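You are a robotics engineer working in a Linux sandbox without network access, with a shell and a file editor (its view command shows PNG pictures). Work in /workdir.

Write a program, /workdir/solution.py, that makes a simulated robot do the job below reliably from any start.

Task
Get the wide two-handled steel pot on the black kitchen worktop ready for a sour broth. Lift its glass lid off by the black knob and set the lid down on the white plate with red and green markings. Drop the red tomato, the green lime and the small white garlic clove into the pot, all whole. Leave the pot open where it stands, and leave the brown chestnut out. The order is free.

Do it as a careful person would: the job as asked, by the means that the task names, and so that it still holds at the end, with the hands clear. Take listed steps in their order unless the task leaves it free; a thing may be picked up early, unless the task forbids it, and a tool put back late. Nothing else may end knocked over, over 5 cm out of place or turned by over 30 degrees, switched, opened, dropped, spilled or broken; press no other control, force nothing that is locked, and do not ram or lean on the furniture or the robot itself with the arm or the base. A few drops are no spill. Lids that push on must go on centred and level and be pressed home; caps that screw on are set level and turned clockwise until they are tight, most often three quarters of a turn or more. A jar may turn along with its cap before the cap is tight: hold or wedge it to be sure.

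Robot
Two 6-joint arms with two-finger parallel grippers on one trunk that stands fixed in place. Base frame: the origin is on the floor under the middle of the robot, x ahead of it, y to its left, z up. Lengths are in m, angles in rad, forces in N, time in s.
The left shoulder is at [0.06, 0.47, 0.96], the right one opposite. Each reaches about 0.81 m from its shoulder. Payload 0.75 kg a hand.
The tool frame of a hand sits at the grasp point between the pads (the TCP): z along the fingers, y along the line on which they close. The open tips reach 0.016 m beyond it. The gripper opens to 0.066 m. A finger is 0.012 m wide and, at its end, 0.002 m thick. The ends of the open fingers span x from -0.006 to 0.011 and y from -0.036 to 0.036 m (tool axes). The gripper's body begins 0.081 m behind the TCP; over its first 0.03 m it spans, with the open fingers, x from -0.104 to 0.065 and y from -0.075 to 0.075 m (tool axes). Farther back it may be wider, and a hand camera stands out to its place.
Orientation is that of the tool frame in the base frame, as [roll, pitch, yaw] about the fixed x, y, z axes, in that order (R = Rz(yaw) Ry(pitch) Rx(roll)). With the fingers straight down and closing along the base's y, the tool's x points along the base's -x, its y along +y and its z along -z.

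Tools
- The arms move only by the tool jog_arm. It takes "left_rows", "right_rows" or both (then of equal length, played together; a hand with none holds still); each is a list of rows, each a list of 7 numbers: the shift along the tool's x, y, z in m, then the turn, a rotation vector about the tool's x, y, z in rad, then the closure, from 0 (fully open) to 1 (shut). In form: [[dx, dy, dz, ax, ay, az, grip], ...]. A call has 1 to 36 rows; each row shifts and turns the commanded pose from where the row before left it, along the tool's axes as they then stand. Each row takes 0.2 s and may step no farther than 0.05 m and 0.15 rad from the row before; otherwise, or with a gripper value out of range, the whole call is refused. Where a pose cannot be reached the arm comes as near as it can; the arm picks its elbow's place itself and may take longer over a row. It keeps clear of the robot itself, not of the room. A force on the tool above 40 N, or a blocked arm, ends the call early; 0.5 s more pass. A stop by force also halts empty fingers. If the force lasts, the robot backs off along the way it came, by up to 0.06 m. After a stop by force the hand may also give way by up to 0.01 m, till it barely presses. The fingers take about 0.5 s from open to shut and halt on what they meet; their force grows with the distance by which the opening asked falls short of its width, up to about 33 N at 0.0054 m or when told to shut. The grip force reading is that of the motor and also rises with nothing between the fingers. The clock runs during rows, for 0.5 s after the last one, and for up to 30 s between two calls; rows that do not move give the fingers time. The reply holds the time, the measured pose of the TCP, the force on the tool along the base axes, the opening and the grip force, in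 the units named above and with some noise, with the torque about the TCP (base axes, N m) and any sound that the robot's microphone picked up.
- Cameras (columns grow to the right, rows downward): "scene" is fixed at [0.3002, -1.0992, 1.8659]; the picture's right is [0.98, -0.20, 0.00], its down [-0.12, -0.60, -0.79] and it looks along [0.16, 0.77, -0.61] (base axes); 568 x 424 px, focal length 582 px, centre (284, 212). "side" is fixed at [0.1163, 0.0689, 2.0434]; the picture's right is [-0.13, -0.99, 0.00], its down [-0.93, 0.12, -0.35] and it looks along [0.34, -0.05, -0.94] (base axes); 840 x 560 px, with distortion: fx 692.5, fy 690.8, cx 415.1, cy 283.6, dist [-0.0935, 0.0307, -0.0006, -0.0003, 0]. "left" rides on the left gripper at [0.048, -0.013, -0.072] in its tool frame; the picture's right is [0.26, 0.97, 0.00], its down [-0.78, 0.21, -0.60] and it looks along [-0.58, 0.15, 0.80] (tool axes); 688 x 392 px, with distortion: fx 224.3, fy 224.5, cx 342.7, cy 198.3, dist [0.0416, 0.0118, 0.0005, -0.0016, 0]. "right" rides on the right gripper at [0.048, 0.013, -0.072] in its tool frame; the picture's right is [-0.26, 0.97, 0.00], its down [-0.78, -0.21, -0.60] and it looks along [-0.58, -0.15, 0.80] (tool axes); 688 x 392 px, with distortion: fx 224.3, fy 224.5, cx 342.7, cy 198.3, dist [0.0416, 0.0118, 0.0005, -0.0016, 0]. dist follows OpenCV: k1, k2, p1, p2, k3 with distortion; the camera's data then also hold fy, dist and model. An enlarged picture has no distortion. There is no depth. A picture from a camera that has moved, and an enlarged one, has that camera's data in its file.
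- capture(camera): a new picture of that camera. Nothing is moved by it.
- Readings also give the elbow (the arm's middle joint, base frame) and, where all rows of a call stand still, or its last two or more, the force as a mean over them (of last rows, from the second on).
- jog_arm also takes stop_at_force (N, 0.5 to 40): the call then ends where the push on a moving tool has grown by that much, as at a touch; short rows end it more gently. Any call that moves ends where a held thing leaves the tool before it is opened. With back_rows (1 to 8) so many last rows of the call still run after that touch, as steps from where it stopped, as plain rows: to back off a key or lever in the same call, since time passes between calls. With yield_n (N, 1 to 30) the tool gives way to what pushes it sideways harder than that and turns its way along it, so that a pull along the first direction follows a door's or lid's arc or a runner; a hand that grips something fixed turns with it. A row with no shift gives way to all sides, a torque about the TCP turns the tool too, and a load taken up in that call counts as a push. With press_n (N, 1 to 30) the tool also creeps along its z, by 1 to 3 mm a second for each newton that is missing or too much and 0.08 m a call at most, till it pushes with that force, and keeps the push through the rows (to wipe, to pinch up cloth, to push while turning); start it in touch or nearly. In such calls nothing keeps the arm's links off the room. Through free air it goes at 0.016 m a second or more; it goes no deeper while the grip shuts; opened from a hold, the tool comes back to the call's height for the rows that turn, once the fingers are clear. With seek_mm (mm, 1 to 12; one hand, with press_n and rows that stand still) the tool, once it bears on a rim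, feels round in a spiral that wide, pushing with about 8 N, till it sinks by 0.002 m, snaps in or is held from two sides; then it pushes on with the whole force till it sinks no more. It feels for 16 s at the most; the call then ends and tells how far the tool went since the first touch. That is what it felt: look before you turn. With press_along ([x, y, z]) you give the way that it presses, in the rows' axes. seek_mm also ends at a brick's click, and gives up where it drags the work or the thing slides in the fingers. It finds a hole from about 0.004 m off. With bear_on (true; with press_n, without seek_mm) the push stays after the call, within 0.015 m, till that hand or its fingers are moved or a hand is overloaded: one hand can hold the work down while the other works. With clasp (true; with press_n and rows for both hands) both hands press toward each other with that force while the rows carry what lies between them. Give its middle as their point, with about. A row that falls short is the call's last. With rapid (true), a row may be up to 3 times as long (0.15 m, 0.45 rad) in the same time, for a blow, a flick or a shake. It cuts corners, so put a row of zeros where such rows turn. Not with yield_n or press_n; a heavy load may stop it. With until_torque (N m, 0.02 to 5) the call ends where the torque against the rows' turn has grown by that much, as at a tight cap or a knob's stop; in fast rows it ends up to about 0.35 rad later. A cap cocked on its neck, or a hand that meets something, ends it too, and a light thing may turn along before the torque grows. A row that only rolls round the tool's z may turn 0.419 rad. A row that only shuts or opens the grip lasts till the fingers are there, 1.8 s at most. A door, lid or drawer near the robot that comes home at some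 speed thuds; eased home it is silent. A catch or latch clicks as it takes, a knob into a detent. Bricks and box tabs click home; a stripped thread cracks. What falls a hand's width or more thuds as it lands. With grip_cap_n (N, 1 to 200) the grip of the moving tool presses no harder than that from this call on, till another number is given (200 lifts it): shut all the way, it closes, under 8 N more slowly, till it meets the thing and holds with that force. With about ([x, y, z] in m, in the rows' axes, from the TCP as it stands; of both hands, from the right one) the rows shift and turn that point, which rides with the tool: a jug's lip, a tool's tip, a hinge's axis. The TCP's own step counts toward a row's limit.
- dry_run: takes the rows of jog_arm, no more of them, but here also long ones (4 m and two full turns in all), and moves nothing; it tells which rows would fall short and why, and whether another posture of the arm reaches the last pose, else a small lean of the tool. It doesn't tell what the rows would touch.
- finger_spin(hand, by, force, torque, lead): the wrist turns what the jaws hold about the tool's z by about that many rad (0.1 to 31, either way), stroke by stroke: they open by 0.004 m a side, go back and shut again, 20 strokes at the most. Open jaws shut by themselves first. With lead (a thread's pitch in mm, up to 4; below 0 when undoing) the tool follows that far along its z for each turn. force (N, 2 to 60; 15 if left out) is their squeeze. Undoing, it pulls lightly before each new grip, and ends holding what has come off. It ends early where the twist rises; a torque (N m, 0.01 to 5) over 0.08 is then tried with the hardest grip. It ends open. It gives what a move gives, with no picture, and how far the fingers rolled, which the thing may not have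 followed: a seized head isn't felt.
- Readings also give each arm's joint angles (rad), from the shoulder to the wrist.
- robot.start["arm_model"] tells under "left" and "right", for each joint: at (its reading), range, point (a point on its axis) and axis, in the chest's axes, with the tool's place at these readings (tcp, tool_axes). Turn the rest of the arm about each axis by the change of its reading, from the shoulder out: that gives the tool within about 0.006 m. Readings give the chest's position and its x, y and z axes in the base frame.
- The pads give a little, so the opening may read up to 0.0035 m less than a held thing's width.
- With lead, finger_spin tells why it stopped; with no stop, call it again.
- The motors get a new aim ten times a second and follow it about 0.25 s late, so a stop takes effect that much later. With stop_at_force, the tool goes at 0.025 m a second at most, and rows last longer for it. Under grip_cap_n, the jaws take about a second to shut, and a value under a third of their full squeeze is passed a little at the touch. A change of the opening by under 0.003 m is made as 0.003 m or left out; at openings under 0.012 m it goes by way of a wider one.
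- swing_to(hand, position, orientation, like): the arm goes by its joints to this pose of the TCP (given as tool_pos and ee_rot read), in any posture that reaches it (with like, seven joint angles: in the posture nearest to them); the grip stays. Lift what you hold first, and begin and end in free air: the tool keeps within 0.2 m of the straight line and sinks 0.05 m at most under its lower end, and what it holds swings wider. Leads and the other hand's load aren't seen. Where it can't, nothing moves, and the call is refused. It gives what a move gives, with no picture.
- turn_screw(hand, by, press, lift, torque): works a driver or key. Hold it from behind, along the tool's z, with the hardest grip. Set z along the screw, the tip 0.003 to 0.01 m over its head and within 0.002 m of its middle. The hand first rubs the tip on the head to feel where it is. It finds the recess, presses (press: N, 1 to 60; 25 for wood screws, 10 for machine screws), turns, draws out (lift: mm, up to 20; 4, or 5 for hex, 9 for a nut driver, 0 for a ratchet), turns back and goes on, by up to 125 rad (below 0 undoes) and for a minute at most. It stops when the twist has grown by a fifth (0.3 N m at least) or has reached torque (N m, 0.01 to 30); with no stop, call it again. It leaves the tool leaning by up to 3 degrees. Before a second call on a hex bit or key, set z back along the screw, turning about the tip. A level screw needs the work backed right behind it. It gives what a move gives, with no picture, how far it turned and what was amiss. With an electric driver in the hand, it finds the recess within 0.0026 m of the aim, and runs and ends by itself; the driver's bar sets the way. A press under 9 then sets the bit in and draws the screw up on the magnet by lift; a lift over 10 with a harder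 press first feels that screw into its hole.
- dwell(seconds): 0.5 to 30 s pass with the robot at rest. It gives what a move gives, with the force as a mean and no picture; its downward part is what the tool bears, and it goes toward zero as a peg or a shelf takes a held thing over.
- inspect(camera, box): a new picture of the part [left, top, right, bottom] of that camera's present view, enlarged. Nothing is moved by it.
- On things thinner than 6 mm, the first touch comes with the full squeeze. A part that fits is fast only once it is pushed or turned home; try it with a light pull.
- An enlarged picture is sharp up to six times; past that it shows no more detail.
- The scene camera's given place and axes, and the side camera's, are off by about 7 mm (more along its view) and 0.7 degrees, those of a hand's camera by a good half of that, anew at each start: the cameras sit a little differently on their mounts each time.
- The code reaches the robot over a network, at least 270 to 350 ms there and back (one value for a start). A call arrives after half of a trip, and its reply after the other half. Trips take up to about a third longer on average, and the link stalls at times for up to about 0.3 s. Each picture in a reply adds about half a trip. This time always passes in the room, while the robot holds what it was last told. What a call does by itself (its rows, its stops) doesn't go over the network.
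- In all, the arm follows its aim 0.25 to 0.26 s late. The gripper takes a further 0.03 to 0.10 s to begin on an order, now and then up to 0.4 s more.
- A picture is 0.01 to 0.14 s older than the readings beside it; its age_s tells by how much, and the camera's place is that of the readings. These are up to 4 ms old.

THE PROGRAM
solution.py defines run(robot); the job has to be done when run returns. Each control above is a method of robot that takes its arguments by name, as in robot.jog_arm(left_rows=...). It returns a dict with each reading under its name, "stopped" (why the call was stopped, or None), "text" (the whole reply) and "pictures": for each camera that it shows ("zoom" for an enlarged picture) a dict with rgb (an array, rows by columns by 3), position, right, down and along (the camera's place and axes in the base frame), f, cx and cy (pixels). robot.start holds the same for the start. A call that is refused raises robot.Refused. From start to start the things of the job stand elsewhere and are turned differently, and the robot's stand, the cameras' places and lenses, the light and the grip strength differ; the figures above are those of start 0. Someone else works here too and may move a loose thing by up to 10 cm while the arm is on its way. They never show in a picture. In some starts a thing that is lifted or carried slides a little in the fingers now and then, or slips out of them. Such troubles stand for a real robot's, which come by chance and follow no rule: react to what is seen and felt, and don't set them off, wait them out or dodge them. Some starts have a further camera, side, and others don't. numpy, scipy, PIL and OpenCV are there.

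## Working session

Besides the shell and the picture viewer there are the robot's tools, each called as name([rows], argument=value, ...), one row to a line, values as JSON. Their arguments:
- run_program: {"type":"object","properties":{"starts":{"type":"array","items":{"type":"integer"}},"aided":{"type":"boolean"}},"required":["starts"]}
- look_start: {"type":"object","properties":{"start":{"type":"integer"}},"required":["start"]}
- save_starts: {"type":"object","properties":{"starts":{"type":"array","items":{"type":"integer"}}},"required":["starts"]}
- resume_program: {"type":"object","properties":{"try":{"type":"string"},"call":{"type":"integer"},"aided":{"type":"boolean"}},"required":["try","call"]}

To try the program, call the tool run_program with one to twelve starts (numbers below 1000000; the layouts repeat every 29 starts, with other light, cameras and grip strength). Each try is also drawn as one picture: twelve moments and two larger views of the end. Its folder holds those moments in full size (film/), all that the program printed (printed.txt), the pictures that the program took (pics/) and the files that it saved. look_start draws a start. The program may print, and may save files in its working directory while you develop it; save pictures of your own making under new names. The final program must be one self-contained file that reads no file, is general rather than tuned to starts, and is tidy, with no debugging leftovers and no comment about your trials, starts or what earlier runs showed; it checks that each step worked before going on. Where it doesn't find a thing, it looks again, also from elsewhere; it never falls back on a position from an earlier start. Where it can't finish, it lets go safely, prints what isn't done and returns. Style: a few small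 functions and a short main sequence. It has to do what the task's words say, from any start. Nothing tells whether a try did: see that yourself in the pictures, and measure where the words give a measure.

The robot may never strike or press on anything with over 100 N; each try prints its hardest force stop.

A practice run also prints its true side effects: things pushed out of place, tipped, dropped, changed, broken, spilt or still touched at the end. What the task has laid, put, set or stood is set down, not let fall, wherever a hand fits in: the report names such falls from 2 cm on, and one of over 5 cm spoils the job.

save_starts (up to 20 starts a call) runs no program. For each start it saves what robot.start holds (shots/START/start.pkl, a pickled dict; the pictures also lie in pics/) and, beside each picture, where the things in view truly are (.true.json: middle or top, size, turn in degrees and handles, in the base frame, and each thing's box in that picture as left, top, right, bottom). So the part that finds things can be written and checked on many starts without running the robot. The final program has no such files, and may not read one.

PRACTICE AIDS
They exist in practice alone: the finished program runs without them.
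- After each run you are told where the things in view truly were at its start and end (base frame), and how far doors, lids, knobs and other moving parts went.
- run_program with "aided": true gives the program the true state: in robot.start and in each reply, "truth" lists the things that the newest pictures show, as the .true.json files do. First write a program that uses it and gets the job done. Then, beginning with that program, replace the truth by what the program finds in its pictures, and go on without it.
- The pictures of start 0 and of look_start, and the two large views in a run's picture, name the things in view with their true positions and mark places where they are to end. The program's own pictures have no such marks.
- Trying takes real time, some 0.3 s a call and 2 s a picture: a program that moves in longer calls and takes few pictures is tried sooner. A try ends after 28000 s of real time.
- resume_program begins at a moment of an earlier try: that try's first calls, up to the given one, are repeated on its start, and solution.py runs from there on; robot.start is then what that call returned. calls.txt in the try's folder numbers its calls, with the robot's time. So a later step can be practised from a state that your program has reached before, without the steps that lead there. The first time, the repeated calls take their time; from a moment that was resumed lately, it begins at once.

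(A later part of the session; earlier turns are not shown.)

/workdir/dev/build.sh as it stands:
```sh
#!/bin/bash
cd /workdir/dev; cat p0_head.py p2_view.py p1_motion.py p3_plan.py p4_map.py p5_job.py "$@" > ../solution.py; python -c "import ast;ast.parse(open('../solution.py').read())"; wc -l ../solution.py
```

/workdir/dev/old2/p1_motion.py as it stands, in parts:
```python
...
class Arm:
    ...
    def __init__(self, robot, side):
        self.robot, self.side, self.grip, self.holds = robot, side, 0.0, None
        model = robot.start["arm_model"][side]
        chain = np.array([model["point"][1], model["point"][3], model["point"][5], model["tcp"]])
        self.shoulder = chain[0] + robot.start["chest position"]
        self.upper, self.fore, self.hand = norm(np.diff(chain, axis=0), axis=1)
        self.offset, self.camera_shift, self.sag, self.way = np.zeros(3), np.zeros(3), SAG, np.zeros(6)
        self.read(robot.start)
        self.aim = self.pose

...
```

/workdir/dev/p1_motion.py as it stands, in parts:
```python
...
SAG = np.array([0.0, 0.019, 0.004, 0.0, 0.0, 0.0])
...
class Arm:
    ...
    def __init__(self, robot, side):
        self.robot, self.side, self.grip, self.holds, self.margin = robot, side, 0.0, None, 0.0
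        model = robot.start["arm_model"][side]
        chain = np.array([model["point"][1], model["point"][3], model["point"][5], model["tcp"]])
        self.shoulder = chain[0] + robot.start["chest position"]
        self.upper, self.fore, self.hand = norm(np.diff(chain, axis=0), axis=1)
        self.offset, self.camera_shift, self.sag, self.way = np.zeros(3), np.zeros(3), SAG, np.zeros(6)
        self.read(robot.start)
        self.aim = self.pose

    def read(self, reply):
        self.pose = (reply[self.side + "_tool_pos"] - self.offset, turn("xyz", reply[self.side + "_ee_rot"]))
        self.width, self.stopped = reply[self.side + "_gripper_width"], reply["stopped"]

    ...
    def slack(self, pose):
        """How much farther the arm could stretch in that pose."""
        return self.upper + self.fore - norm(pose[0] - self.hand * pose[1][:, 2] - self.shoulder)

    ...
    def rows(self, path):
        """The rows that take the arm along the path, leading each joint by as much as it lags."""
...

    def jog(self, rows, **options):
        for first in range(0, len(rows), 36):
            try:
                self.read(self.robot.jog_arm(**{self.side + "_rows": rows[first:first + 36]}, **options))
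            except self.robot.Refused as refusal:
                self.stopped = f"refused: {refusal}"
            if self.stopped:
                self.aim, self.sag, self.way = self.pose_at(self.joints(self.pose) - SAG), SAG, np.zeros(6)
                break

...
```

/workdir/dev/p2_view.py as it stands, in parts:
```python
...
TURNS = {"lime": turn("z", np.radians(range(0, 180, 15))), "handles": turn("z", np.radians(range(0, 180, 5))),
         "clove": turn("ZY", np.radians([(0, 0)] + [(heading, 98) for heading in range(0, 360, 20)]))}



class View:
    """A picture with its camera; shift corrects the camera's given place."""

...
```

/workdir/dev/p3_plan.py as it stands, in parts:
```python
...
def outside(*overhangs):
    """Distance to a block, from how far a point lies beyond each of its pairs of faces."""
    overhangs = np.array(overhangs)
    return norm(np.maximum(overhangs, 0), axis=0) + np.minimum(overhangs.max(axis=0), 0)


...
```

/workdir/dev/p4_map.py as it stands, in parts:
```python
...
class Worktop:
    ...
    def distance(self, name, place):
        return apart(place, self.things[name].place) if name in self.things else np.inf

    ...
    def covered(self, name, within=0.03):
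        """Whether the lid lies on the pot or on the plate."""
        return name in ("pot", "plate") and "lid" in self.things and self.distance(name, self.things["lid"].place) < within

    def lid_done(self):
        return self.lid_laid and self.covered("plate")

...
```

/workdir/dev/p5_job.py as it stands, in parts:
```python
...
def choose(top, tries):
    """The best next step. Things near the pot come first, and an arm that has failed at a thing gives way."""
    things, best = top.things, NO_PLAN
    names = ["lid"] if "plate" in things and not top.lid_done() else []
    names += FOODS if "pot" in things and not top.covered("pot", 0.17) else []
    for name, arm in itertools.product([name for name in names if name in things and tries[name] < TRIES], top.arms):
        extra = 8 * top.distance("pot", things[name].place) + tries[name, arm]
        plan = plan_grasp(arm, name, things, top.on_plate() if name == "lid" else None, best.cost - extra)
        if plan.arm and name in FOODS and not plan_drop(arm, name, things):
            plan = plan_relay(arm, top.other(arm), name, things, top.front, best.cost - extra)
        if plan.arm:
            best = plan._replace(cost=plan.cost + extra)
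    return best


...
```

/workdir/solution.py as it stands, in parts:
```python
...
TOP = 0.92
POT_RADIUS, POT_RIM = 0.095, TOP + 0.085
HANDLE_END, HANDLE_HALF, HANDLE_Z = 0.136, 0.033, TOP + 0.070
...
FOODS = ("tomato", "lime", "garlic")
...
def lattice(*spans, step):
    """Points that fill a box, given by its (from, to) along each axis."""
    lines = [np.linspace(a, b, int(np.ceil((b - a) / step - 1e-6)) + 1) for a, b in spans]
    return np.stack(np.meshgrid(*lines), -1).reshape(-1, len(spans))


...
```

```bash
cd /workdir/dev; ./build.sh; awk 'length>120{print FILENAME": "FNR": "length": "$0}' p*.py; python -m pyflakes ../solution.py 2>&1 | head; python -m pycodestyle --max-line-length=120 ../solution.py 2>&1 | head -20
```

```text
736 ../solution.py
p1_motion.py: 52: 122:         lean = np.arctan2(np.hypot(x, y), z) - np.arctan2(self.fore * np.sin(bend), self.upper + self.fore * np.cos(bend))
p1_motion.py: 70: 133:         return self.slack(pose) > slack and lean < 1.38 and bend < 2.6 and 0.2 < pitch < 2.1 and abs(twist) < 2.3 and abs(spin) < 2.6
p2_view.py: 107: 125:         places, line = lattice((0.4, 0.62), (0, 0), (TOP, TOP), step=0.002), lattice((0, 0), (-0.3, 0.45), (0, 0), step=0.01)
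p2_view.py: 118: 126:     edges = np.array([[(-8.6, 33, -24), (-1.4, 33, 16)], [(-1.4, 33, 16), (8.2, 33, 16)], [(8.2, 35, 16), (14.6, 44.7, -12)]])
p3_plan.py: 38: 124:             found.append(outside(POT_RADIUS - abs(x), abs(x) - HANDLE_END, abs(y) - HANDLE_HALF, abs(z - HANDLE_Z) - 0.006))
p3_plan.py: 84: 126:     """Ways to hold a thing where it is, as (cost, pose), from the plainest on; a big one may be taken short of its middle."""
p3_plan.py: 99: 122:     """The pose that brings what was grasped at that place upright to the goal; a food with the arm straight behind it."""
p4_map.py: 8: 122: NEVER_NEAR = {"plate": {"pot": 0.17}, "garlic": {"plate": 0.11}, "chestnut": {"pot": 0.13, "plate": 0.11, "garlic": 0.02}}
p4_map.py: 20: 124:         return [View(self.robot.capture(camera=camera)["pictures"][camera], shift) for camera, shift in self.shifts.items()]
p4_map.py: 95: 123:         return name in ("pot", "plate") and "lid" in self.things and self.distance(name, self.things["lid"].place) < within
python3.13: No module named pyflakes
python3.13: No module named pycodestyle
```

```bash
cd /workdir/runs; grep -l "slipped\|left the tool" */printed.txt | while read f; do echo "$f: $(grep -h 'slipped\|left the tool' $f | cut -c1-90 | tr '\n' ';')"; done; echo; cat 01[459]*/printed.txt 02[23]*/printed.txt | grep Trouble | sort | uniq -c | sort -rn
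```

```text
011_start22/printed.txt: [call 114 stopped: stopped in row 9 (right hand): the held thing left the tool; the comman;Trouble: the tomato slipped out of the fingers;
012_start24/printed.txt: [call 109 stopped: stopped in row 4 (right hand): the held thing left the tool; the comman;
015_start900009/printed.txt: [call 90 stopped: stopped in row 9 (left hand): the held thing left the tool; the commande;Trouble: the garlic slipped out of the fingers;
016_start900009/printed.txt: 7 t 235.3 [0.5322 0.3285 1.0285] w 0.0 f 17.6 ([0.161, 0.697, 0.012], [0.018, 0.018, 0.022;
017_start900009/printed.txt: 0 t 227.9 [0.5325 0.3284 1.0516] w 0.0004 f 0.1 ([0.526, 0.336, 0.932], -166.0, array([67.;
020_start0/printed.txt: Trouble: the lid slipped out of the fingers;Trouble: the garlic slipped out of the fingers;
020_start1/printed.txt: Trouble: the lid slipped out of the fingers;Trouble: the lime slipped out of the fingers;
020_start16/printed.txt: Trouble: the tomato slipped out of the fingers;Trouble: the lime slipped out of the fingers;
020_start2/printed.txt: Trouble: the lid slipped out of the fingers;
020_start5/printed.txt: Trouble: the lid slipped out of the fingers;
020_start9/printed.txt: Trouble: the lid slipped out of the fingers;Trouble: the garlic slipped out of the fingers;
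021_start0/printed.txt: [call 47 stopped: stopped in row 7 (left hand): the held thing left the tool; the commande;
021_start20/printed.txt: Trouble: the tomato slipped out of the fingers;
021_start23/printed.txt: Trouble: the garlic slipped out of the fingers;
021_start38/printed.txt: Trouble: the lid slipped out of the fingers;

     11 Trouble: the garlic is not where it was seen
     10 Trouble: the tomato is not where it was seen
      4 Trouble: made-up loss
      2 Trouble: the tomato or a thing beside it has been moved
      2 Trouble: the lid is not where it was seen
      1 Trouble: the tomato lies farther off than it seemed
      1 Trouble: the lime is not where it was seen
      1 Trouble: the lid lies farther off than it seemed
      1 Trouble: the garlic slipped out of the fingers
      1 Trouble: the garlic or a thing beside it has been moved
      1 Trouble: the fingers missed the garlic
```

```bash
cd /workdir/dev; python - <<'E'
def sub(f,a,b):
    s=open(f).read(); assert s.count(a)==1,(f,a,s.count(a)); open(f,'w').write(s.replace(a,b))
sub('p1_motion.py','''        lean = np.arctan2(np.hypot(x, y), z) - np.arctan2(self.fore * np.sin(bend), self.upper + self.fore * np.cos(bend))
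''','''        lean = np.arctan2(np.hypot(x, y), z) - np.arctan2(np.sin(bend), self.upper / self.fore + np.cos(bend))
''')
sub('p1_motion.py','''        return self.slack(pose) > slack and lean < 1.38 and bend < 2.6 and 0.2 < pitch < 2.1 and abs(twist) < 2.3 and abs(spin) < 2.6
''','''        in_range = lean < 1.38 and bend < 2.6 and abs(twist) < 2.3 and 0.2 < pitch < 2.1 and abs(spin) < 2.6
        return in_range and self.slack(pose) > slack
''')
sub('p1_motion.py','''        self.robot, self.side, self.grip, self.holds, self.margin = robot, side, 0.0, None, 0.0
''','''        self.robot, self.side, self.grip, self.holds = robot, side, 0.0, None
''')
sub('p1_motion.py','''        self.offset, self.camera_shift, self.sag, self.way = np.zeros(3), np.zeros(3), SAG, np.zeros(6)
''','''        self.offset = np.zeros(3)              # of its readings from what the fixed cameras see
        self.camera_shift = np.zeros(3)
        self.margin = 0.0                      # more room for a hand that has been held up
        self.sag, self.way = SAG, np.zeros(6)  # how far each joint lags, and which way it last turned
''')
sub('p1_motion.py','''    def jog(self, rows, **options):
''','''    def jog(self, rows, **options):
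        """Play the rows. After a stop the robot's command is where the arm then stood."""
''')
sub('p2_view.py','''        places, line = lattice((0.4, 0.62), (0, 0), (TOP, TOP), step=0.002), lattice((0, 0), (-0.3, 0.45), (0, 0), step=0.01)
''','''        places = lattice((0.4, 0.62), (0, 0), (TOP, TOP), step=0.002)
        line = lattice((0, 0), (-0.3, 0.45), (0, 0), step=0.01)
''')
sub('p2_view.py','''    edges = np.array([[(-8.6, 33, -24), (-1.4, 33, 16)], [(-1.4, 33, 16), (8.2, 33, 16)], [(8.2, 35, 16), (14.6, 44.7, -12)]])
    edges = np.vstack([edges, edges * [1, -1, 1]]) / 1000 @ axes.T + place
''','''    edges = np.vstack([FINGER_EDGES, FINGER_EDGES * [1, -1, 1]]) @ axes.T + place
''')
sub('p2_view.py','''for heading in range(0, 360, 20)]))}


''','''for heading in range(0, 360, 20)]))}
# The edges of an open finger that its hand's camera sees, in the tool's axes.
FINGER_EDGES = np.array([[(-8.6, 33, -24), (-1.4, 33, 16)], [(-1.4, 33, 16), (8.2, 33, 16)],
                         [(8.2, 35, 16), (14.6, 44.7, -12)]]) / 1000

''')
sub('p3_plan.py','''            found.append(outside(POT_RADIUS - abs(x), abs(x) - HANDLE_END, abs(y) - HANDLE_HALF, abs(z - HANDLE_Z) - 0.006))
''','''            found.append(outside(POT_RADIUS - abs(x), abs(x) - HANDLE_END, abs(y) - HANDLE_HALF,
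                                 abs(z - HANDLE_Z) - 0.006))
''')
sub('p3_plan.py','''"""Ways to hold a thing where it is, as (cost, pose), from the plainest on; a big one may be taken short of its middle."""''','''"""Ways to hold a thing, as (cost, pose), from the plainest on; a big one may be taken short of its middle."""''')
sub('p3_plan.py','''"""The pose that brings what was grasped at that place upright to the goal; a food with the arm straight behind it."""''','''"""The pose that brings what was grasped at that place upright to the goal; a food with the arm behind it."""''')
sub('p4_map.py','''NEVER_NEAR = {"plate": {"pot": 0.17}, "garlic": {"plate": 0.11}, "chestnut": {"pot": 0.13, "plate": 0.11, "garlic": 0.02}}
''','''# A sighting this near to another thing is a part of that thing.
NEVER_NEAR = {"plate": {"pot": 0.17}, "garlic": {"plate": 0.11},
              "chestnut": {"pot": 0.13, "plate": 0.11, "garlic": 0.02}}
''')
sub('p4_map.py','''        return [View(self.robot.capture(camera=camera)["pictures"][camera], shift) for camera, shift in self.shifts.items()]
''','''        return [View(self.robot.capture(camera=camera)["pictures"][camera], shift)
                for camera, shift in self.shifts.items()]
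''')
sub('p4_map.py','''        return name in ("pot", "plate") and "lid" in self.things and self.distance(name, self.things["lid"].place) < within
''','''        lid = self.things.get("lid")
        return name in ("pot", "plate") and lid is not None and self.distance(name, lid.place) < within
''')
sub('p5_job.py','''    names += FOODS if "pot" in things and not top.covered("pot", 0.17) else []
''','''    names += FOODS if top.pot_open() else []
''')
sub('p4_map.py','''    def lid_done(self):''','''    def pot_open(self):
        return "pot" in self.things and "lid" in self.things and not self.covered("pot", 0.17)

    def lid_done(self):''')
E
./build.sh; awk 'length>120{print FILENAME": "FNR": "length": "$0}' p*.py; cd ..; python -c "import solution"; sed -n 1,110p solution.py
```

```text
751 ../solution.py
"""Lay the pot's lid on the plate, then drop the tomato, the lime and the garlic into the pot."""
import itertools
from collections import Counter, namedtuple

import cv2
import numpy as np
from scipy.spatial.transform import Rotation

UP, LEVEL = np.array([0.0, 0.0, 1.0]), np.array([1.0, 1.0, 0.0])
norm = np.linalg.norm

# The worktop and the sizes of the things, in metres.
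TOP = 0.92
POT_RADIUS, POT_RIM = 0.095, TOP + 0.085
HANDLE_END, HANDLE_HALF, HANDLE_Z = 0.136, 0.033, TOP + 0.070
LID_RADIUS, KNOB_RADIUS = 0.097, 0.022
KNOB_ON_POT, KNOB_ON_PLATE = TOP + 0.132, TOP + 0.069
PLATE_RADIUS, PLATE_RIM = 0.1025, TOP + 0.022
RADIUS = {"tomato": 0.029, "lime": 0.029, "garlic": 0.009, "chestnut": 0.014}
HEIGHT = {"tomato": TOP + 0.023, "lime": TOP + 0.023, "garlic": TOP + 0.007, "chestnut": TOP + 0.009,
          "pot": POT_RIM, "plate": PLATE_RIM, "lid": KNOB_ON_POT}
FOODS = ("tomato", "lime", "garlic")
CARRY, CLEAR = POT_RIM + 0.055, TOP + 0.20   # heights for a hand with a food and for an empty hand
HOVER = 0.12                                 # how far before a thing the hand first looks at it

# Where a thing is (the middle of a food or of the knob, the centre of a rim), its turn, and how well it was seen.
Thing = namedtuple("Thing", "place axes score", defaults=(np.eye(3), 0.0))


def turn(axes, angles):
    return Rotation.from_euler(axes, angles).as_matrix()


def unit(vectors):
    return vectors / norm(vectors, axis=-1, keepdims=True)


def bearing(vector):
    return np.arctan2(vector[1], vector[0])


def apart(a, b):
    return norm((a - b) * LEVEL)


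def shifted(pose, shift):
    return pose[0] + shift, pose[1]


def lattice(*spans, step):
    """Points that fill a box, given by its (from, to) along each axis."""
    lines = [np.linspace(a, b, int(np.ceil((b - a) / step - 1e-6)) + 1) for a, b in spans]
    return np.stack(np.meshgrid(*lines), -1).reshape(-1, len(spans))


# ---------------------------------------------------------------- seeing

def lathe(*profile, stretch=1.0):
    """Points on a round body, from the (radius, height) pairs of its profile in mm."""
    a = np.linspace(0, 2 * np.pi, 40, endpoint=False)
    return np.vstack([np.c_[stretch * r * np.cos(a), r * np.sin(a), 0 * a + z] for r, z in profile]) / 1000


def mostly(steps, axis):
    return np.maximum(steps, 0).mean(axis)


def either(steps, axis):
    return abs(steps).mean(axis)


OVAL = [(np.cos(a), np.sin(a)) for a in np.linspace(-1.4, 1.4, 9)]
CAP, CLOVE = lathe((7.5, -9), (21, -3.3), (19.5, 4.2)), lathe((4, -7), (9, -2), (8, 5), (2, 15))
# The convex parts of each thing: the shade in which a part stands out, the width of its edge,
# and whether the contrast counts along most of its outline, all round, or by how it varies.
PARTS = {
    "tomato": [(lathe((12, -23), (22, -17), (29, -1), (25.5, 14), (8, 22)), "red", 0, mostly)],
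    "lime": [(lathe(*np.multiply(OVAL, (24.4, 23.6)), stretch=1.19), "green", 0, mostly)],
    "garlic": [(CLOVE, "white", 0, mostly), (CLOVE, "white", 0.008, np.min)],
    "clove": [(CLOVE, "light", 0, mostly)],
    "chestnut": [(lathe(*np.multiply(OVAL, (13, 9))), "brown", 0.007, np.mean)],
    "plate": [(lathe((102, 0)), "light", 0.005, mostly), (lathe((62, -8)), "tint", 0.02, np.std)],
    "lid": [(CAP, "dark", 0.006, np.mean), (lathe((95, -47)), "light", 0.007, mostly)],
    "knob": [(CAP, "dark", 0, either), (lathe((7.5, -23.7), (7.5, -9)), "dark", 0, either)],
    "handles": [(lattice((-0.136, 0.136), (-0.033, 0.033), (-0.015, -0.015), step=0.3), "light", 0.003, mostly)],
    "pot": [(lathe((96, 0)), "light", 0.003, mostly), (lathe((88, 0)), "dark", 0.003, mostly)],
}
TURNS = {"lime": turn("z", np.radians(range(0, 180, 15))), "handles": turn("z", np.radians(range(0, 180, 5))),
         "clove": turn("ZY", np.radians([(0, 0)] + [(heading, 98) for heading in range(0, 360, 20)]))}
# The edges of an open finger that its hand's camera sees, in the tool's axes.
FINGER_EDGES = np.array([[(-8.6, 33, -24), (-1.4, 33, 16)], [(-1.4, 33, 16), (8.2, 33, 16)],
                         [(8.2, 35, 16), (14.6, 44.7, -12)]]) / 1000


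class View:
    """A picture with its camera; shift corrects the camera's given place."""

    def __init__(self, picture, shift=0.0):
        self.origin = np.array(picture["position"]) + shift
        self.axes = np.array([picture["right"], picture["down"], picture["along"]])
        self.focal = np.array([picture["f"], picture.get("fy", picture["f"])])
        self.centre = np.array([picture["cx"], picture["cy"]])
        self.dist = picture.get("dist", np.zeros(5))
        r, g, b = cv2.split(cv2.GaussianBlur(picture["rgb"].astype(np.float32), (0, 0), 0.7))
        least, most = (np.log(pick([r, g, b], axis=0) + 15) for pick in (np.min, np.max))
        shades = {"red": (r - np.maximum(g, b)) / 80, "green": (g - (r + b) / 2) / 40, "tint": (r - g) / 20,
                  "light": least, "dark": -most}
        # Each shade as it is measured inside and outside of an outline.
        self.shades = {name: (image, image) for name, image in shades.items()}
        self.shades.update(white=(least, most), brown=(np.minimum(r - g, 2 * g + 10 - r) / 20, abs(r - g) / 20))
```

```bash
cd /workdir/dev; sed -i 's/np.log(pick(\[r, g, b\], axis=0) + 15) for pick in/np.log(extreme([r, g, b], axis=0) + 15) for extreme in/' p2_view.py; ./build.sh; grep -n extreme ../solution.py; md5sum ../solution.py; python -c "print(10005%29)"
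```

```text
751 ../solution.py
105:        least, most = (np.log(extreme([r, g, b], axis=0) + 15) for extreme in (np.min, np.max))
2fb8d7d13c0b97decf6e19eebc7afa97  ../solution.py
0
```

run_program(starts=[10005,10006,10007,10008,10009,10010,10011,10012,10013,10014,10015,10016])

```text
start 10005: the program ran to its end; ended at 295 s after 110 calls; force stops 0; side effects: none; picture: runs/024_start10005/film.png
truly, at the start (base frame, m): steel pot lid middle [0.585, -0.148, 1.028], turned -90.0 degrees; breakfast plate middle [0.59, -0.358, 0.931], turned -90.0 degrees; tomato middle [0.622, 0.056, 0.944], turned -145.0 degrees; steel pot middle [0.585, -0.148, 0.962], turned 0.0 degrees; lime middle [0.52, 0.159, 0.943], turned -116.0 degrees; garlic clove middle [0.497, 0.397, 0.931], turned -63.0 degrees; dishwasher program dial middle [0.5, 0.459, 0.812], turned to 0.0 degrees (shut 0.0, open 240.0); dishwasher power button middle [0.509, 0.521, 0.806], slid to -0.0 (shut 0.0, open 0.002)
truly, at the end (base frame, m): steel pot lid middle [0.591, -0.367, 0.966], turned -92.0 degrees; breakfast plate middle [0.59, -0.358, 0.931], turned -90.0 degrees; tomato middle [0.569, -0.122, 0.948], turned 163.0 degrees; steel pot middle [0.585, -0.148, 0.962], turned 0.0 degrees; lime middle [0.534, -0.185, 0.947], turned 119.0 degrees; garlic clove middle [0.579, -0.072, 0.931], turned 54.0 degrees; dishwasher program dial middle [0.5, 0.459, 0.812], turned to 0.0 degrees (shut 0.0, open 240.0); dishwasher power button middle [0.509, 0.521, 0.806], slid to -0.0 (shut 0.0, open 0.002)
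truly, parts that move: dishwasher program dial turns from 0 (shut) to 240 (open) degrees: 0 at the start, 0 to 0 on the way, 0 at the end; dishwasher power button slides from 0 (shut) to 2 (open) mm: -0 at the start, -0 to -0 on the way, -0 at the end; kitchen top drawer slides from 0 (shut) to 410 (open) mm: 0 at the start, 0 to 0 on the way, 0 at the end; kettle switch turns from 0 (shut) to 14 (open) degrees: 0 at the start, 0 to 0 on the way, 0 at the end; gas hob front left knob turns from 0 (shut) to 160 (open) degrees: 0 at the start, 0 to 0 on the way, 0 at the end
Trouble: the lid is not where it was seen

start 10006: the program ran to its end; ended at 359 s after 134 calls; force stops 3, the hardest at 40 N; side effects: none; picture: runs/024_start10006/film.png
truly, at the start (base frame, m): steel pot lid middle [0.6, -0.126, 1.028], turned 93.0 degrees; breakfast plate middle [0.59, -0.376, 0.931], turned -90.0 degrees; tomato middle [0.588, 0.054, 0.944], turned -62.0 degrees; steel pot middle [0.6, -0.126, 0.962], turned -177.0 degrees; lime middle [0.651, 0.253, 0.943], turned -152.0 degrees; garlic clove middle [0.702, 0.34, 0.931], turned 7.0 degrees; dishwasher program dial middle [0.5, 0.459, 0.812], turned to 0.0 degrees (shut 0.0, open 240.0); dishwasher power button middle [0.509, 0.522, 0.806], slid to -0.0 (shut 0.0, open 0.002)
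truly, at the end (base frame, m): steel pot lid middle [0.595, -0.388, 0.966], turned 90.0 degrees; breakfast plate middle [0.591, -0.377, 0.931], turned -89.0 degrees; tomato middle [0.552, -0.085, 0.952], turned -160.0 degrees; steel pot middle [0.6, -0.126, 0.962], turned -177.0 degrees; lime middle [0.571, -0.181, 0.946], turned -158.0 degrees; garlic clove middle [0.595, -0.141, 0.931], turned 76.0 degrees
truly, parts that move: dishwasher program dial turns from 0 (shut) to 240 (open) degrees: 0 at the start, 0 to 0 on the way, 0 at the end; dishwasher power button slides from 0 (shut) to 2 (open) mm: -0 at the start, -0 to -0 on the way, -0 at the end; kitchen top drawer slides from 0 (shut) to 410 (open) mm: 0 at the start, 0 to 0 on the way, 0 at the end; kettle switch turns from 0 (shut) to 14 (open) degrees: 0 at the start, 0 to 0 on the way, 0 at the end; gas hob back left knob turns from 0 (shut) to 160 (open) degrees: 0 at the start, 0 to 0 on the way, 0 at the end; gas hob front left knob turns from 0 (shut) to 160 (open) degrees: 0 at the start, 0 to 0 on the way, 0 at the end; gas hob back right knob turns from 0 (shut) to 160 (open) degrees: 0 at the start, 0 to 0 on the way, 0 at the end; gas hob front right knob turns from 0 (shut) to 160 (open) degrees: 0 at the start, 0 to 0 on the way, 0 at the end
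Trouble: the lid is not where it was seen
Trouble: the garlic is not where it was seen
Trouble: the garlic is not where it was seen

start 10007: the program ran to its end; ended at 248 s after 102 calls; force stops 0; side effects: none; picture: runs/024_start10007/film.png
truly, at the start (base frame, m): steel pot lid middle [0.585, -0.092, 1.028], turned -90.0 degrees; breakfast plate middle [0.59, -0.302, 0.931], turned -90.0 degrees; tomato middle [0.632, 0.062, 0.944], turned 3.0 degrees; steel pot middle [0.585, -0.092, 0.962], turned 0.0 degrees; lime middle [0.543, 0.266, 0.943], turned -151.0 degrees; garlic clove middle [0.547, 0.339, 0.931], turned -90.0 degrees
truly, at the end (base frame, m): steel pot lid middle [0.591, -0.3, 0.966], turned -89.0 degrees; breakfast plate middle [0.59, -0.302, 0.931], turned -90.0 degrees; tomato middle [0.576, -0.098, 0.951], turned -4.0 degrees; steel pot middle [0.585, -0.092, 0.962], turned 0.0 degrees; lime middle [0.537, -0.048, 0.95], turned -59.0 degrees; garlic clove middle [0.506, -0.108, 0.931], turned 2.0 degrees
truly, parts that move: dishwasher program dial turns from 0 (shut) to 240 (open) degrees: 0 at the start, 0 to 0 on the way, 0 at the end; kettle switch turns from 0 (shut) to 14 (open) degrees: 0 at the start, 0 to 0 on the way, 0 at the end; dishwasher power button slides from 0 (shut) to 2 (open) mm: -0 at the start, -0 to -0 on the way, -0 at the end

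start 10008: the program ran to its end; ended at 376 s after 147 calls; force stops 0; side effects: none; picture: runs/024_start10008/film.png
truly, at the start (base frame, m): steel pot lid middle [0.585, -0.184, 1.028], turned -90.0 degrees; breakfast plate middle [0.626, -0.432, 0.931], turned 153.0 degrees; tomato middle [0.578, 0.032, 0.944], turned 1.0 degrees; steel pot middle [0.585, -0.184, 0.962], turned 0.0 degrees; lime middle [0.56, 0.166, 0.943], turned -90.0 degrees; garlic clove middle [0.582, 0.428, 0.931], turned 67.0 degrees; gas hob front left knob middle [0.605, 0.625, 0.94], turned to 0.0 degrees (shut 0.0, open 160.0)
truly, at the end (base frame, m): steel pot lid middle [0.624, -0.43, 0.966], turned -89.0 degrees; breakfast plate middle [0.626, -0.432, 0.931], turned 153.0 degrees; tomato middle [0.572, -0.193, 0.948], turned 7.0 degrees; steel pot middle [0.585, -0.184, 0.962], turned 0.0 degrees; lime middle [0.524, -0.215, 0.951], turned -47.0 degrees; garlic clove middle [0.583, -0.158, 0.935], turned 21.0 degrees; gas hob front left knob middle [0.605, 0.625, 0.94], turned to 0.0 degrees (shut 0.0, open 160.0); dishwasher program dial middle [0.5, 0.259, 0.812], turned to 0.0 degrees (shut 0.0, open 240.0); oven temperature dial middle [0.507, 0.68, 0.808], turned to 0.0 degrees (shut 0.0, open 260.0); gas hob back left knob middle [0.725, 0.625, 0.94], turned to 0.0 degrees (shut 0.0, open 160.0)
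truly, parts that move: gas hob front left knob turns from 0 (shut) to 160 (open) degrees: 0 at the start, 0 to 0 on the way, 0 at the end; dishwasher power button slides from 0 (shut) to 2 (open) mm: -0 at the start, -0 to -0 on the way, -0 at the end; dishwasher program dial turns from 0 (shut) to 240 (open) degrees: 0 at the start, 0 to 0 on the way, 0 at the end; oven temperature dial turns from 0 (shut) to 260 (open) degrees: 0 at the start, 0 to 0 on the way, 0 at the end; gas hob back left knob turns from 0 (shut) to 160 (open) degrees: 0 at the start, 0 to 0 on the way, 0 at the end; kitchen top drawer slides from 0 (shut) to 410 (open) mm: 0 at the start, 0 to 0 on the way, 0 at the end; kettle switch turns from 0 (shut) to 14 (open) degrees: 0 at the start, 0 to 0 on the way, 0 at the end; gas hob back right knob turns from 0 (shut) to 160 (open) degrees: 0 at the start, 0 to 0 on the way, 0 at the end

start 10009: the program ran to its end; ended at 398 s after 146 calls; force stops 0; side effects: none; picture: runs/024_start10009/film.png
truly, at the start (base frame, m): steel pot lid middle [0.664, -0.172, 1.028], turned -84.0 degrees; breakfast plate middle [0.599, -0.418, 0.931], turned -100.0 degrees; tomato middle [0.529, -0.001, 0.944], turned -134.0 degrees; steel pot middle [0.664, -0.172, 0.962], turned 6.0 degrees; lime middle [0.64, 0.159, 0.943], turned -96.0 degrees; garlic clove middle [0.679, 0.363, 0.931], turned 55.0 degrees; dishwasher power button middle [0.509, 0.422, 0.806], slid to -0.0 (shut 0.0, open 0.002); dishwasher program dial middle [0.5, 0.359, 0.812], turned to 0.0 degrees (shut 0.0, open 240.0)
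truly, at the end (base frame, m): steel pot lid middle [0.602, -0.427, 0.966], turned -86.0 degrees; breakfast plate middle [0.599, -0.418, 0.931], turned -100.0 degrees; tomato middle [0.618, -0.2, 0.952], turned -118.0 degrees; steel pot middle [0.664, -0.172, 0.962], turned 6.0 degrees; lime middle [0.675, -0.17, 0.947], turned -112.0 degrees; garlic clove middle [0.626, -0.111, 0.931], turned -24.0 degrees; dishwasher program dial middle [0.5, 0.359, 0.812], turned to 0.0 degrees (shut 0.0, open 240.0); gas hob front left knob middle [0.605, 0.725, 0.94], turned to 0.0 degrees (shut 0.0, open 160.0)
truly, parts that move: dishwasher power button slides from 0 (shut) to 2 (open) mm: -0 at the start, -0 to -0 on the way, -0 at the end; dishwasher program dial turns from 0 (shut) to 240 (open) degrees: 0 at the start, 0 to 0 on the way, 0 at the end; gas hob front left knob turns from 0 (shut) to 160 (open) degrees: 0 at the start, 0 to 0 on the way, 0 at the end; kitchen top drawer slides from 0 (shut) to 410 (open) mm: 0 at the start, 0 to 0 on the way, 0 at the end; kettle switch turns from 0 (shut) to 14 (open) degrees: 0 at the start, 0 to 0 on the way, 0 at the end; gas hob back left knob turns from 0 (shut) to 160 (open) degrees: 0 at the start, 0 to 0 on the way, 0 at the end; gas hob back right knob turns from 0 (shut) to 160 (open) degrees: 0 at the start, 0 to 0 on the way, 0 at the end; dishwasher start button slides from 0 (shut) to 2 (open) mm: -0 at the start, -0 to -0 on the way, -0 at the end

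start 10010: the program ran to its end; ended at 255 s after 102 calls; force stops 0; side effects: none; picture: runs/024_start10010/film.png
truly, at the start (base frame, m): steel pot lid middle [0.613, -0.092, 1.028], turned 82.0 degrees; breakfast plate middle [0.59, -0.345, 0.931], turned -90.0 degrees; tomato middle [0.546, 0.13, 0.944], turned 3.0 degrees; steel pot middle [0.613, -0.092, 0.962], turned 172.0 degrees; lime middle [0.642, 0.113, 0.943], turned 106.0 degrees; garlic clove middle [0.577, 0.244, 0.931], turned -108.0 degrees
truly, at the end (base frame, m): steel pot lid middle [0.592, -0.354, 0.966], turned 80.0 degrees; breakfast plate middle [0.59, -0.345, 0.931], turned -90.0 degrees; tomato middle [0.605, -0.035, 0.952], turned 32.0 degrees; steel pot middle [0.613, -0.092, 0.962], turned 172.0 degrees; lime middle [0.641, -0.125, 0.947], turned -84.0 degrees; garlic clove middle [0.632, -0.052, 0.931], turned -38.0 degrees; dishwasher program dial middle [0.5, 0.459, 0.812], turned to 0.0 degrees (shut 0.0, open 240.0)
truly, parts that move: dishwasher program dial turns from 0 (shut) to 240 (open) degrees: 0 at the start, 0 to 0 on the way, 0 at the end; kitchen top drawer slides from 0 (shut) to 410 (open) mm: 0 at the start, 0 to 0 on the way, 0 at the end; kettle switch turns from 0 (shut) to 14 (open) degrees: 0 at the start, 0 to 0 on the way, 0 at the end

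start 10011: the program ran to its end; ended at 353 s after 133 calls; force stops 0; side effects: none; picture: runs/024_start10011/film.png
truly, at the start (base frame, m): steel pot lid middle [0.585, -0.148, 1.028], turned -90.0 degrees; breakfast plate middle [0.59, -0.358, 0.931], turned -90.0 degrees; tomato middle [0.581, 0.057, 0.944], turned -101.0 degrees; steel pot middle [0.585, -0.148, 0.962], turned 0.0 degrees; lime middle [0.535, 0.209, 0.943], turned 147.0 degrees; garlic clove middle [0.498, 0.347, 0.931], turned -134.0 degrees; dishwasher program dial middle [0.5, 0.459, 0.812], turned to 0.0 degrees (shut 0.0, open 240.0); dishwasher power button middle [0.509, 0.522, 0.806], slid to -0.0 (shut 0.0, open 0.002)
truly, at the end (base frame, m): steel pot lid middle [0.592, -0.361, 0.966], turned -90.0 degrees; breakfast plate middle [0.59, -0.358, 0.931], turned -90.0 degrees; tomato middle [0.154, -0.09, 0.072], turned -16.0 degrees; steel pot middle [0.585, -0.148, 0.962], turned 0.0 degrees; lime middle [0.568, -0.107, 0.947], turned 126.0 degrees; dishwasher program dial middle [0.5, 0.459, 0.812], turned to 0.0 degrees (shut 0.0, open 240.0); dishwasher power button middle [0.509, 0.522, 0.806], slid to -0.0 (shut 0.0, open 0.002)
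truly, parts that move: dishwasher program dial turns from 0 (shut) to 240 (open) degrees: 0 at the start, 0 to 0 on the way, 0 at the end; dishwasher power button slides from 0 (shut) to 2 (open) mm: -0 at the start, -0 to -0 on the way, -0 at the end; kitchen top drawer slides from 0 (shut) to 410 (open) mm: 0 at the start, 0 to 0 on the way, 0 at the end; dishwasher start button slides from 0 (shut) to 2 (open) mm: -0 at the start, -0 to -0 on the way, -0 at the end; kettle switch turns from 0 (shut) to 14 (open) degrees: 0 at the start, 0 to 0 on the way, 0 at the end
Trouble: the tomato slipped out of the fingers
Not done: the tomato is not in the pot.

start 10012: the program ran to its end; ended at 267 s after 102 calls; force stops 0; side effects: none; picture: runs/024_start10012/film.png
truly, at the start (base frame, m): steel pot lid middle [0.619, -0.086, 1.028], turned 53.0 degrees; breakfast plate middle [0.59, -0.369, 0.931], turned -90.0 degrees; tomato middle [0.575, 0.205, 0.944], turned -140.0 degrees; steel pot middle [0.619, -0.086, 0.962], turned 143.0 degrees; lime middle [0.685, 0.249, 0.943], turned -146.0 degrees; garlic clove middle [0.617, 0.322, 0.931], turned -152.0 degrees
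truly, at the end (base frame, m): steel pot lid middle [0.594, -0.373, 0.966], turned 51.0 degrees; breakfast plate middle [0.59, -0.369, 0.931], turned -90.0 degrees; tomato middle [0.612, -0.147, 0.95], turned -152.0 degrees; steel pot middle [0.619, -0.086, 0.962], turned 143.0 degrees; lime middle [0.584, -0.076, 0.947], turned 156.0 degrees; garlic clove middle [0.577, -0.017, 0.932], turned 94.0 degrees; dishwasher program dial middle [0.5, 0.459, 0.812], turned to 0.0 degrees (shut 0.0, open 240.0)
truly, parts that move: dishwasher program dial turns from 0 (shut) to 240 (open) degrees: 0 at the start, 0 to 0 on the way, 0 at the end; kitchen top drawer slides from 0 (shut) to 410 (open) mm: 0 at the start, 0 to 0 on the way, 0 at the end; kettle switch turns from 0 (shut) to 14 (open) degrees: 0 at the start, 0 to 0 on the way, 0 at the end

start 10013: the program ran to its end; ended at 471 s after 170 calls; force stops 0; side effects: none; picture: runs/024_start10013/film.png
truly, at the start (base frame, m): steel pot lid middle [0.656, -0.101, 1.028], turned -77.0 degrees; breakfast plate middle [0.59, -0.35, 0.931], turned -90.0 degrees; tomato middle [0.557, 0.093, 0.944], turned 74.0 degrees; steel pot middle [0.656, -0.101, 0.962], turned 13.0 degrees; lime middle [0.525, 0.196, 0.943], turned -129.0 degrees; garlic clove middle [0.637, 0.253, 0.931], turned -75.0 degrees; dishwasher program dial middle [0.5, 0.459, 0.812], turned to 0.0 degrees (shut 0.0, open 240.0); dishwasher power button middle [0.509, 0.521, 0.806], slid to -0.0 (shut 0.0, open 0.002)
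truly, at the end (base frame, m): steel pot lid middle [0.588, -0.35, 0.966], turned -74.0 degrees; breakfast plate middle [0.59, -0.35, 0.931], turned -90.0 degrees; tomato middle [0.663, -0.11, 0.951], turned 58.0 degrees; steel pot middle [0.656, -0.101, 0.962], turned 13.0 degrees; lime middle [0.681, -0.052, 0.947], turned 36.0 degrees; garlic clove middle [0.609, -0.092, 0.931], turned -141.0 degrees
truly, parts that move: dishwasher program dial turns from 0 (shut) to 240 (open) degrees: 0 at the start, 0 to 0 on the way, 0 at the end; dishwasher power button slides from 0 (shut) to 2 (open) mm: -0 at the start, -0 to -0 on the way, -0 at the end; kitchen top drawer slides from 0 (shut) to 410 (open) mm: 0 at the start, 0 to 0 on the way, 0 at the end; kettle switch turns from 0 (shut) to 14 (open) degrees: 0 at the start, 0 to 0 on the way, 0 at the end; dishwasher start button slides from 0 (shut) to 2 (open) mm: -0 at the start, -0 to -0 on the way, -0 at the end

start 10014: the program ran to its end; ended at 271 s after 104 calls; force stops 0; side effects: none; picture: runs/024_start10014/film.png
truly, at the start (base frame, m): steel pot lid middle [0.607, -0.09, 1.028], turned -87.0 degrees; breakfast plate middle [0.59, -0.31, 0.931], turned -90.0 degrees; tomato middle [0.627, 0.155, 0.944], turned 162.0 degrees; steel pot middle [0.607, -0.09, 0.962], turned 3.0 degrees; lime middle [0.626, 0.317, 0.943], turned 100.0 degrees; garlic clove middle [0.502, 0.323, 0.931], turned -10.0 degrees
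truly, at the end (base frame, m): steel pot lid middle [0.59, -0.305, 0.966], turned -86.0 degrees; breakfast plate middle [0.59, -0.31, 0.931], turned -90.0 degrees; tomato middle [0.563, -0.05, 0.952], turned 177.0 degrees; steel pot middle [0.607, -0.09, 0.962], turned 3.0 degrees; lime middle [0.655, -0.05, 0.946], turned 102.0 degrees; garlic clove middle [0.589, -0.1, 0.931], turned 151.0 degrees; dishwasher program dial middle [0.5, 0.509, 0.812], turned to 0.0 degrees (shut 0.0, open 240.0)
truly, parts that move: dishwasher program dial turns from 0 (shut) to 240 (open) degrees: 0 at the start, 0 to 0 on the way, 0 at the end; kitchen top drawer slides from 0 (shut) to 410 (open) mm: 0 at the start, 0 to 0 on the way, 0 at the end; kettle switch turns from 0 (shut) to 14 (open) degrees: 0 at the start, 0 to 0 on the way, 0 at the end; dishwasher start button slides from 0 (shut) to 2 (open) mm: -0 at the start, -0 to -0 on the way, -0 at the end; dishwasher power button slides from 0 (shut) to 2 (open) mm: -0 at the start, -0 to -0 on the way, -0 at the end

start 10015: the program ran to its end; ended at 260 s after 101 calls; force stops 0; side effects: none; picture: runs/024_start10015/film.png
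truly, at the start (base frame, m): steel pot lid middle [0.585, -0.141, 1.028], turned -90.0 degrees; breakfast plate middle [0.61, -0.392, 0.931], turned 16.0 degrees; tomato middle [0.592, 0.01, 0.944], turned -102.0 degrees; steel pot middle [0.585, -0.141, 0.962], turned 0.0 degrees; lime middle [0.519, 0.111, 0.943], turned -51.0 degrees; garlic clove middle [0.6, 0.386, 0.931], turned -86.0 degrees; dishwasher power button middle [0.509, 0.421, 0.806], slid to -0.0 (shut 0.0, open 0.002); dishwasher program dial middle [0.5, 0.359, 0.812], turned to 0.0 degrees (shut 0.0, open 240.0)
truly, at the end (base frame, m): steel pot lid middle [0.612, -0.391, 0.966], turned -91.0 degrees; breakfast plate middle [0.61, -0.392, 0.931], turned 16.0 degrees; tomato middle [0.621, -0.088, 0.953], turned -45.0 degrees; steel pot middle [0.585, -0.141, 0.962], turned 0.0 degrees; lime middle [0.538, -0.14, 0.947], turned -65.0 degrees; garlic clove middle [0.57, -0.095, 0.931], turned -133.0 degrees; dishwasher program dial middle [0.5, 0.359, 0.812], turned to 0.0 degrees (shut 0.0, open 240.0); gas hob front left knob middle [0.605, 0.725, 0.94], turned to 0.0 degrees (shut 0.0, open 160.0)
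truly, parts that move: dishwasher power button slides from 0 (shut) to 2 (open) mm: -0 at the start, -0 to -0 on the way, -0 at the end; dishwasher program dial turns from 0 (shut) to 240 (open) degrees: 0 at the start, 0 to 0 on the way, 0 at the end; gas hob front left knob turns from 0 (shut) to 160 (open) degrees: 0 at the start, 0 to 0 on the way, 0 at the end; kitchen top drawer slides from 0 (shut) to 410 (open) mm: 0 at the start, 0 to 0 on the way, 0 at the end; kettle switch turns from 0 (shut) to 14 (open) degrees: 0 at the start, 0 to 0 on the way, 0 at the end; dishwasher start button slides from 0 (shut) to 2 (open) mm: -0 at the start, -0 to -0 on the way, -0 at the end; gas hob back left knob turns from 0 (shut) to 160 (open) degrees: 0 at the start, 0 to 0 on the way, 0 at the end; gas hob back right knob turns from 0 (shut) to 160 (open) degrees: 0 at the start, 0 to 0 on the way, 0 at the end

start 10016: the program ran to its end; ended at 388 s after 147 calls; force stops 0; side effects: none; picture: runs/024_start10016/film.png
truly, at the start (base frame, m): steel pot lid middle [0.616, -0.244, 1.028], turned 87.0 degrees; breakfast plate middle [0.59, -0.463, 0.931], turned -90.0 degrees; tomato middle [0.579, -0.002, 0.944], turned 148.0 degrees; steel pot middle [0.616, -0.244, 0.962], turned 177.0 degrees; lime middle [0.612, 0.084, 0.943], turned -88.0 degrees; garlic clove middle [0.521, 0.251, 0.931], turned -11.0 degrees; dishwasher power button middle [0.509, 0.422, 0.806], slid to -0.0 (shut 0.0, open 0.002); dishwasher program dial middle [0.5, 0.359, 0.812], turned to 0.0 degrees (shut 0.0, open 240.0)
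truly, at the end (base frame, m): steel pot lid middle [0.591, -0.469, 0.966], turned 87.0 degrees; breakfast plate middle [0.589, -0.464, 0.931], turned -88.0 degrees; tomato middle [0.611, -0.252, 0.948], turned 128.0 degrees; steel pot middle [0.616, -0.244, 0.962], turned 177.0 degrees; lime middle [0.678, -0.227, 0.946], turned -53.0 degrees; garlic clove middle [0.643, -0.232, 0.935], turned -52.0 degrees; dishwasher program dial middle [0.5, 0.359, 0.812], turned to 0.0 degrees (shut 0.0, open 240.0); gas hob front left knob middle [0.605, 0.725, 0.94], turned to 0.0 degrees (shut 0.0, open 160.0)
truly, parts that move: dishwasher power button slides from 0 (shut) to 2 (open) mm: -0 at the start, -0 to -0 on the way, -0 at the end; dishwasher program dial turns from 0 (shut) to 240 (open) degrees: 0 at the start, 0 to 0 on the way, 0 at the end; gas hob front left knob turns from 0 (shut) to 160 (open) degrees: 0 at the start, 0 to 0 on the way, 0 at the end; kitchen top drawer slides from 0 (shut) to 410 (open) mm: 0 at the start, 0 to 0 on the way, 0 at the end; kettle switch turns from 0 (shut) to 14 (open) degrees: 0 at the start, 0 to 0 on the way, 0 at the end; dishwasher start button slides from 0 (shut) to 2 (open) mm: -0 at the start, -0 to -0 on the way, -0 at the end
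```

View /workdir/runs/024_start10011/film.png

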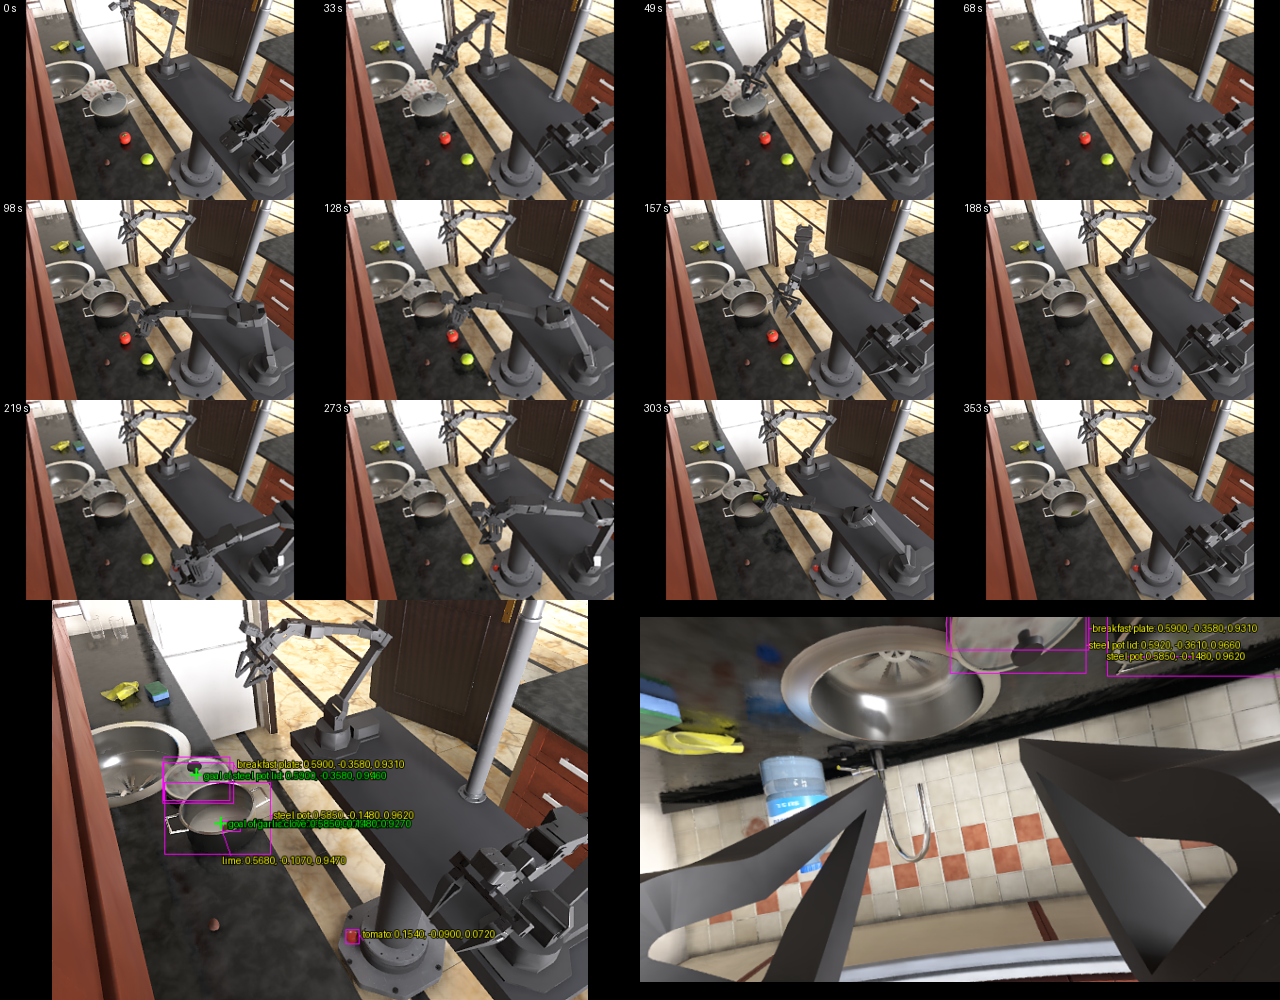

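```bash
cd /workdir/runs/024_start10011; ls . film; cat calls.txt | cut -c1-150 | sed -n 25,100p
```

```text
.:
calls.txt
film
film.png
pics
printed.txt
solution.py

film:
00_0s.png
01_33s.png
02_49s.png
03_68s.png
04_98s.png
05_128s.png
06_157s.png
07_188s.png
08_219s.png
09_273s.png
10_303s.png
11_353s.png
25 59.8 s jog_arm
26 62.0 s jog_arm
27 64.7 s jog_arm
28 66.7 s jog_arm
29 68.1 s jog_arm
30 71.0 s jog_arm
31 71.3 s capture
32 71.8 s capture
33 95.8 s jog_arm
34 97.4 s jog_arm
35 97.7 s capture
36 98.3 s capture
37 102.6 s capture
38 105.5 s jog_arm
39 105.9 s capture
40 107.6 s jog_arm
41 107.9 s capture
42 109.9 s jog_arm
43 112.3 s jog_arm
44 114.0 s jog_arm
45 116.8 s jog_arm
46 118.1 s jog_arm
47 120.4 s jog_arm
48 122.8 s jog_arm
49 125.5 s jog_arm
50 127.9 s jog_arm
51 129.6 s jog_arm
52 133.5 s jog_arm
53 133.8 s capture
54 134.3 s capture
55 153.9 s jog_arm
56 155.8 s jog_arm
57 156.1 s capture
58 156.7 s capture
59 162.9 s capture
60 165.7 s jog_arm
61 166.0 s capture
62 167.8 s jog_arm
63 168.1 s capture
64 170.0 s jog_arm
65 172.6 s jog_arm
66 174.3 s jog_arm
67 178.0 s jog_arm
68 179.4 s jog_arm
69 181.4 s jog_arm
70 183.0 s jog_arm
71 187.5 s jog_arm
72 187.8 s capture
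73 188.3 s capture
74 205.8 s jog_arm
75 207.2 s jog_arm
76 207.5 s capture
77 208.1 s capture
78 214.3 s capture
79 219.3 s jog_arm
80 219.6 s capture
81 222.2 s jog_arm
82 222.6 s capture
83 225.5 s jog_arm
84 230.7 s jog_arm
85 232.3 s jog_arm
86 235.2 s jog_arm
87 241.7 s jog_arm
88 242.0 s capture
89 242.5 s capture
90 244.9 s jog_arm
91 246.9 s jog_arm
92 248.2 s jog_arm
93 249.8 s jog_arm
94 254.6 s jog_arm
95 255.0 s capture
96 255.5 s capture
97 272.9 s jog_arm
98 274.3 s jog_arm
99 274.6 s capture
100 275.2 s capture
```

```bash
cd /workdir/dev; cp ../solution.py final_a.py; ./build.sh rec.py
```

```text
837 ../solution.py
```

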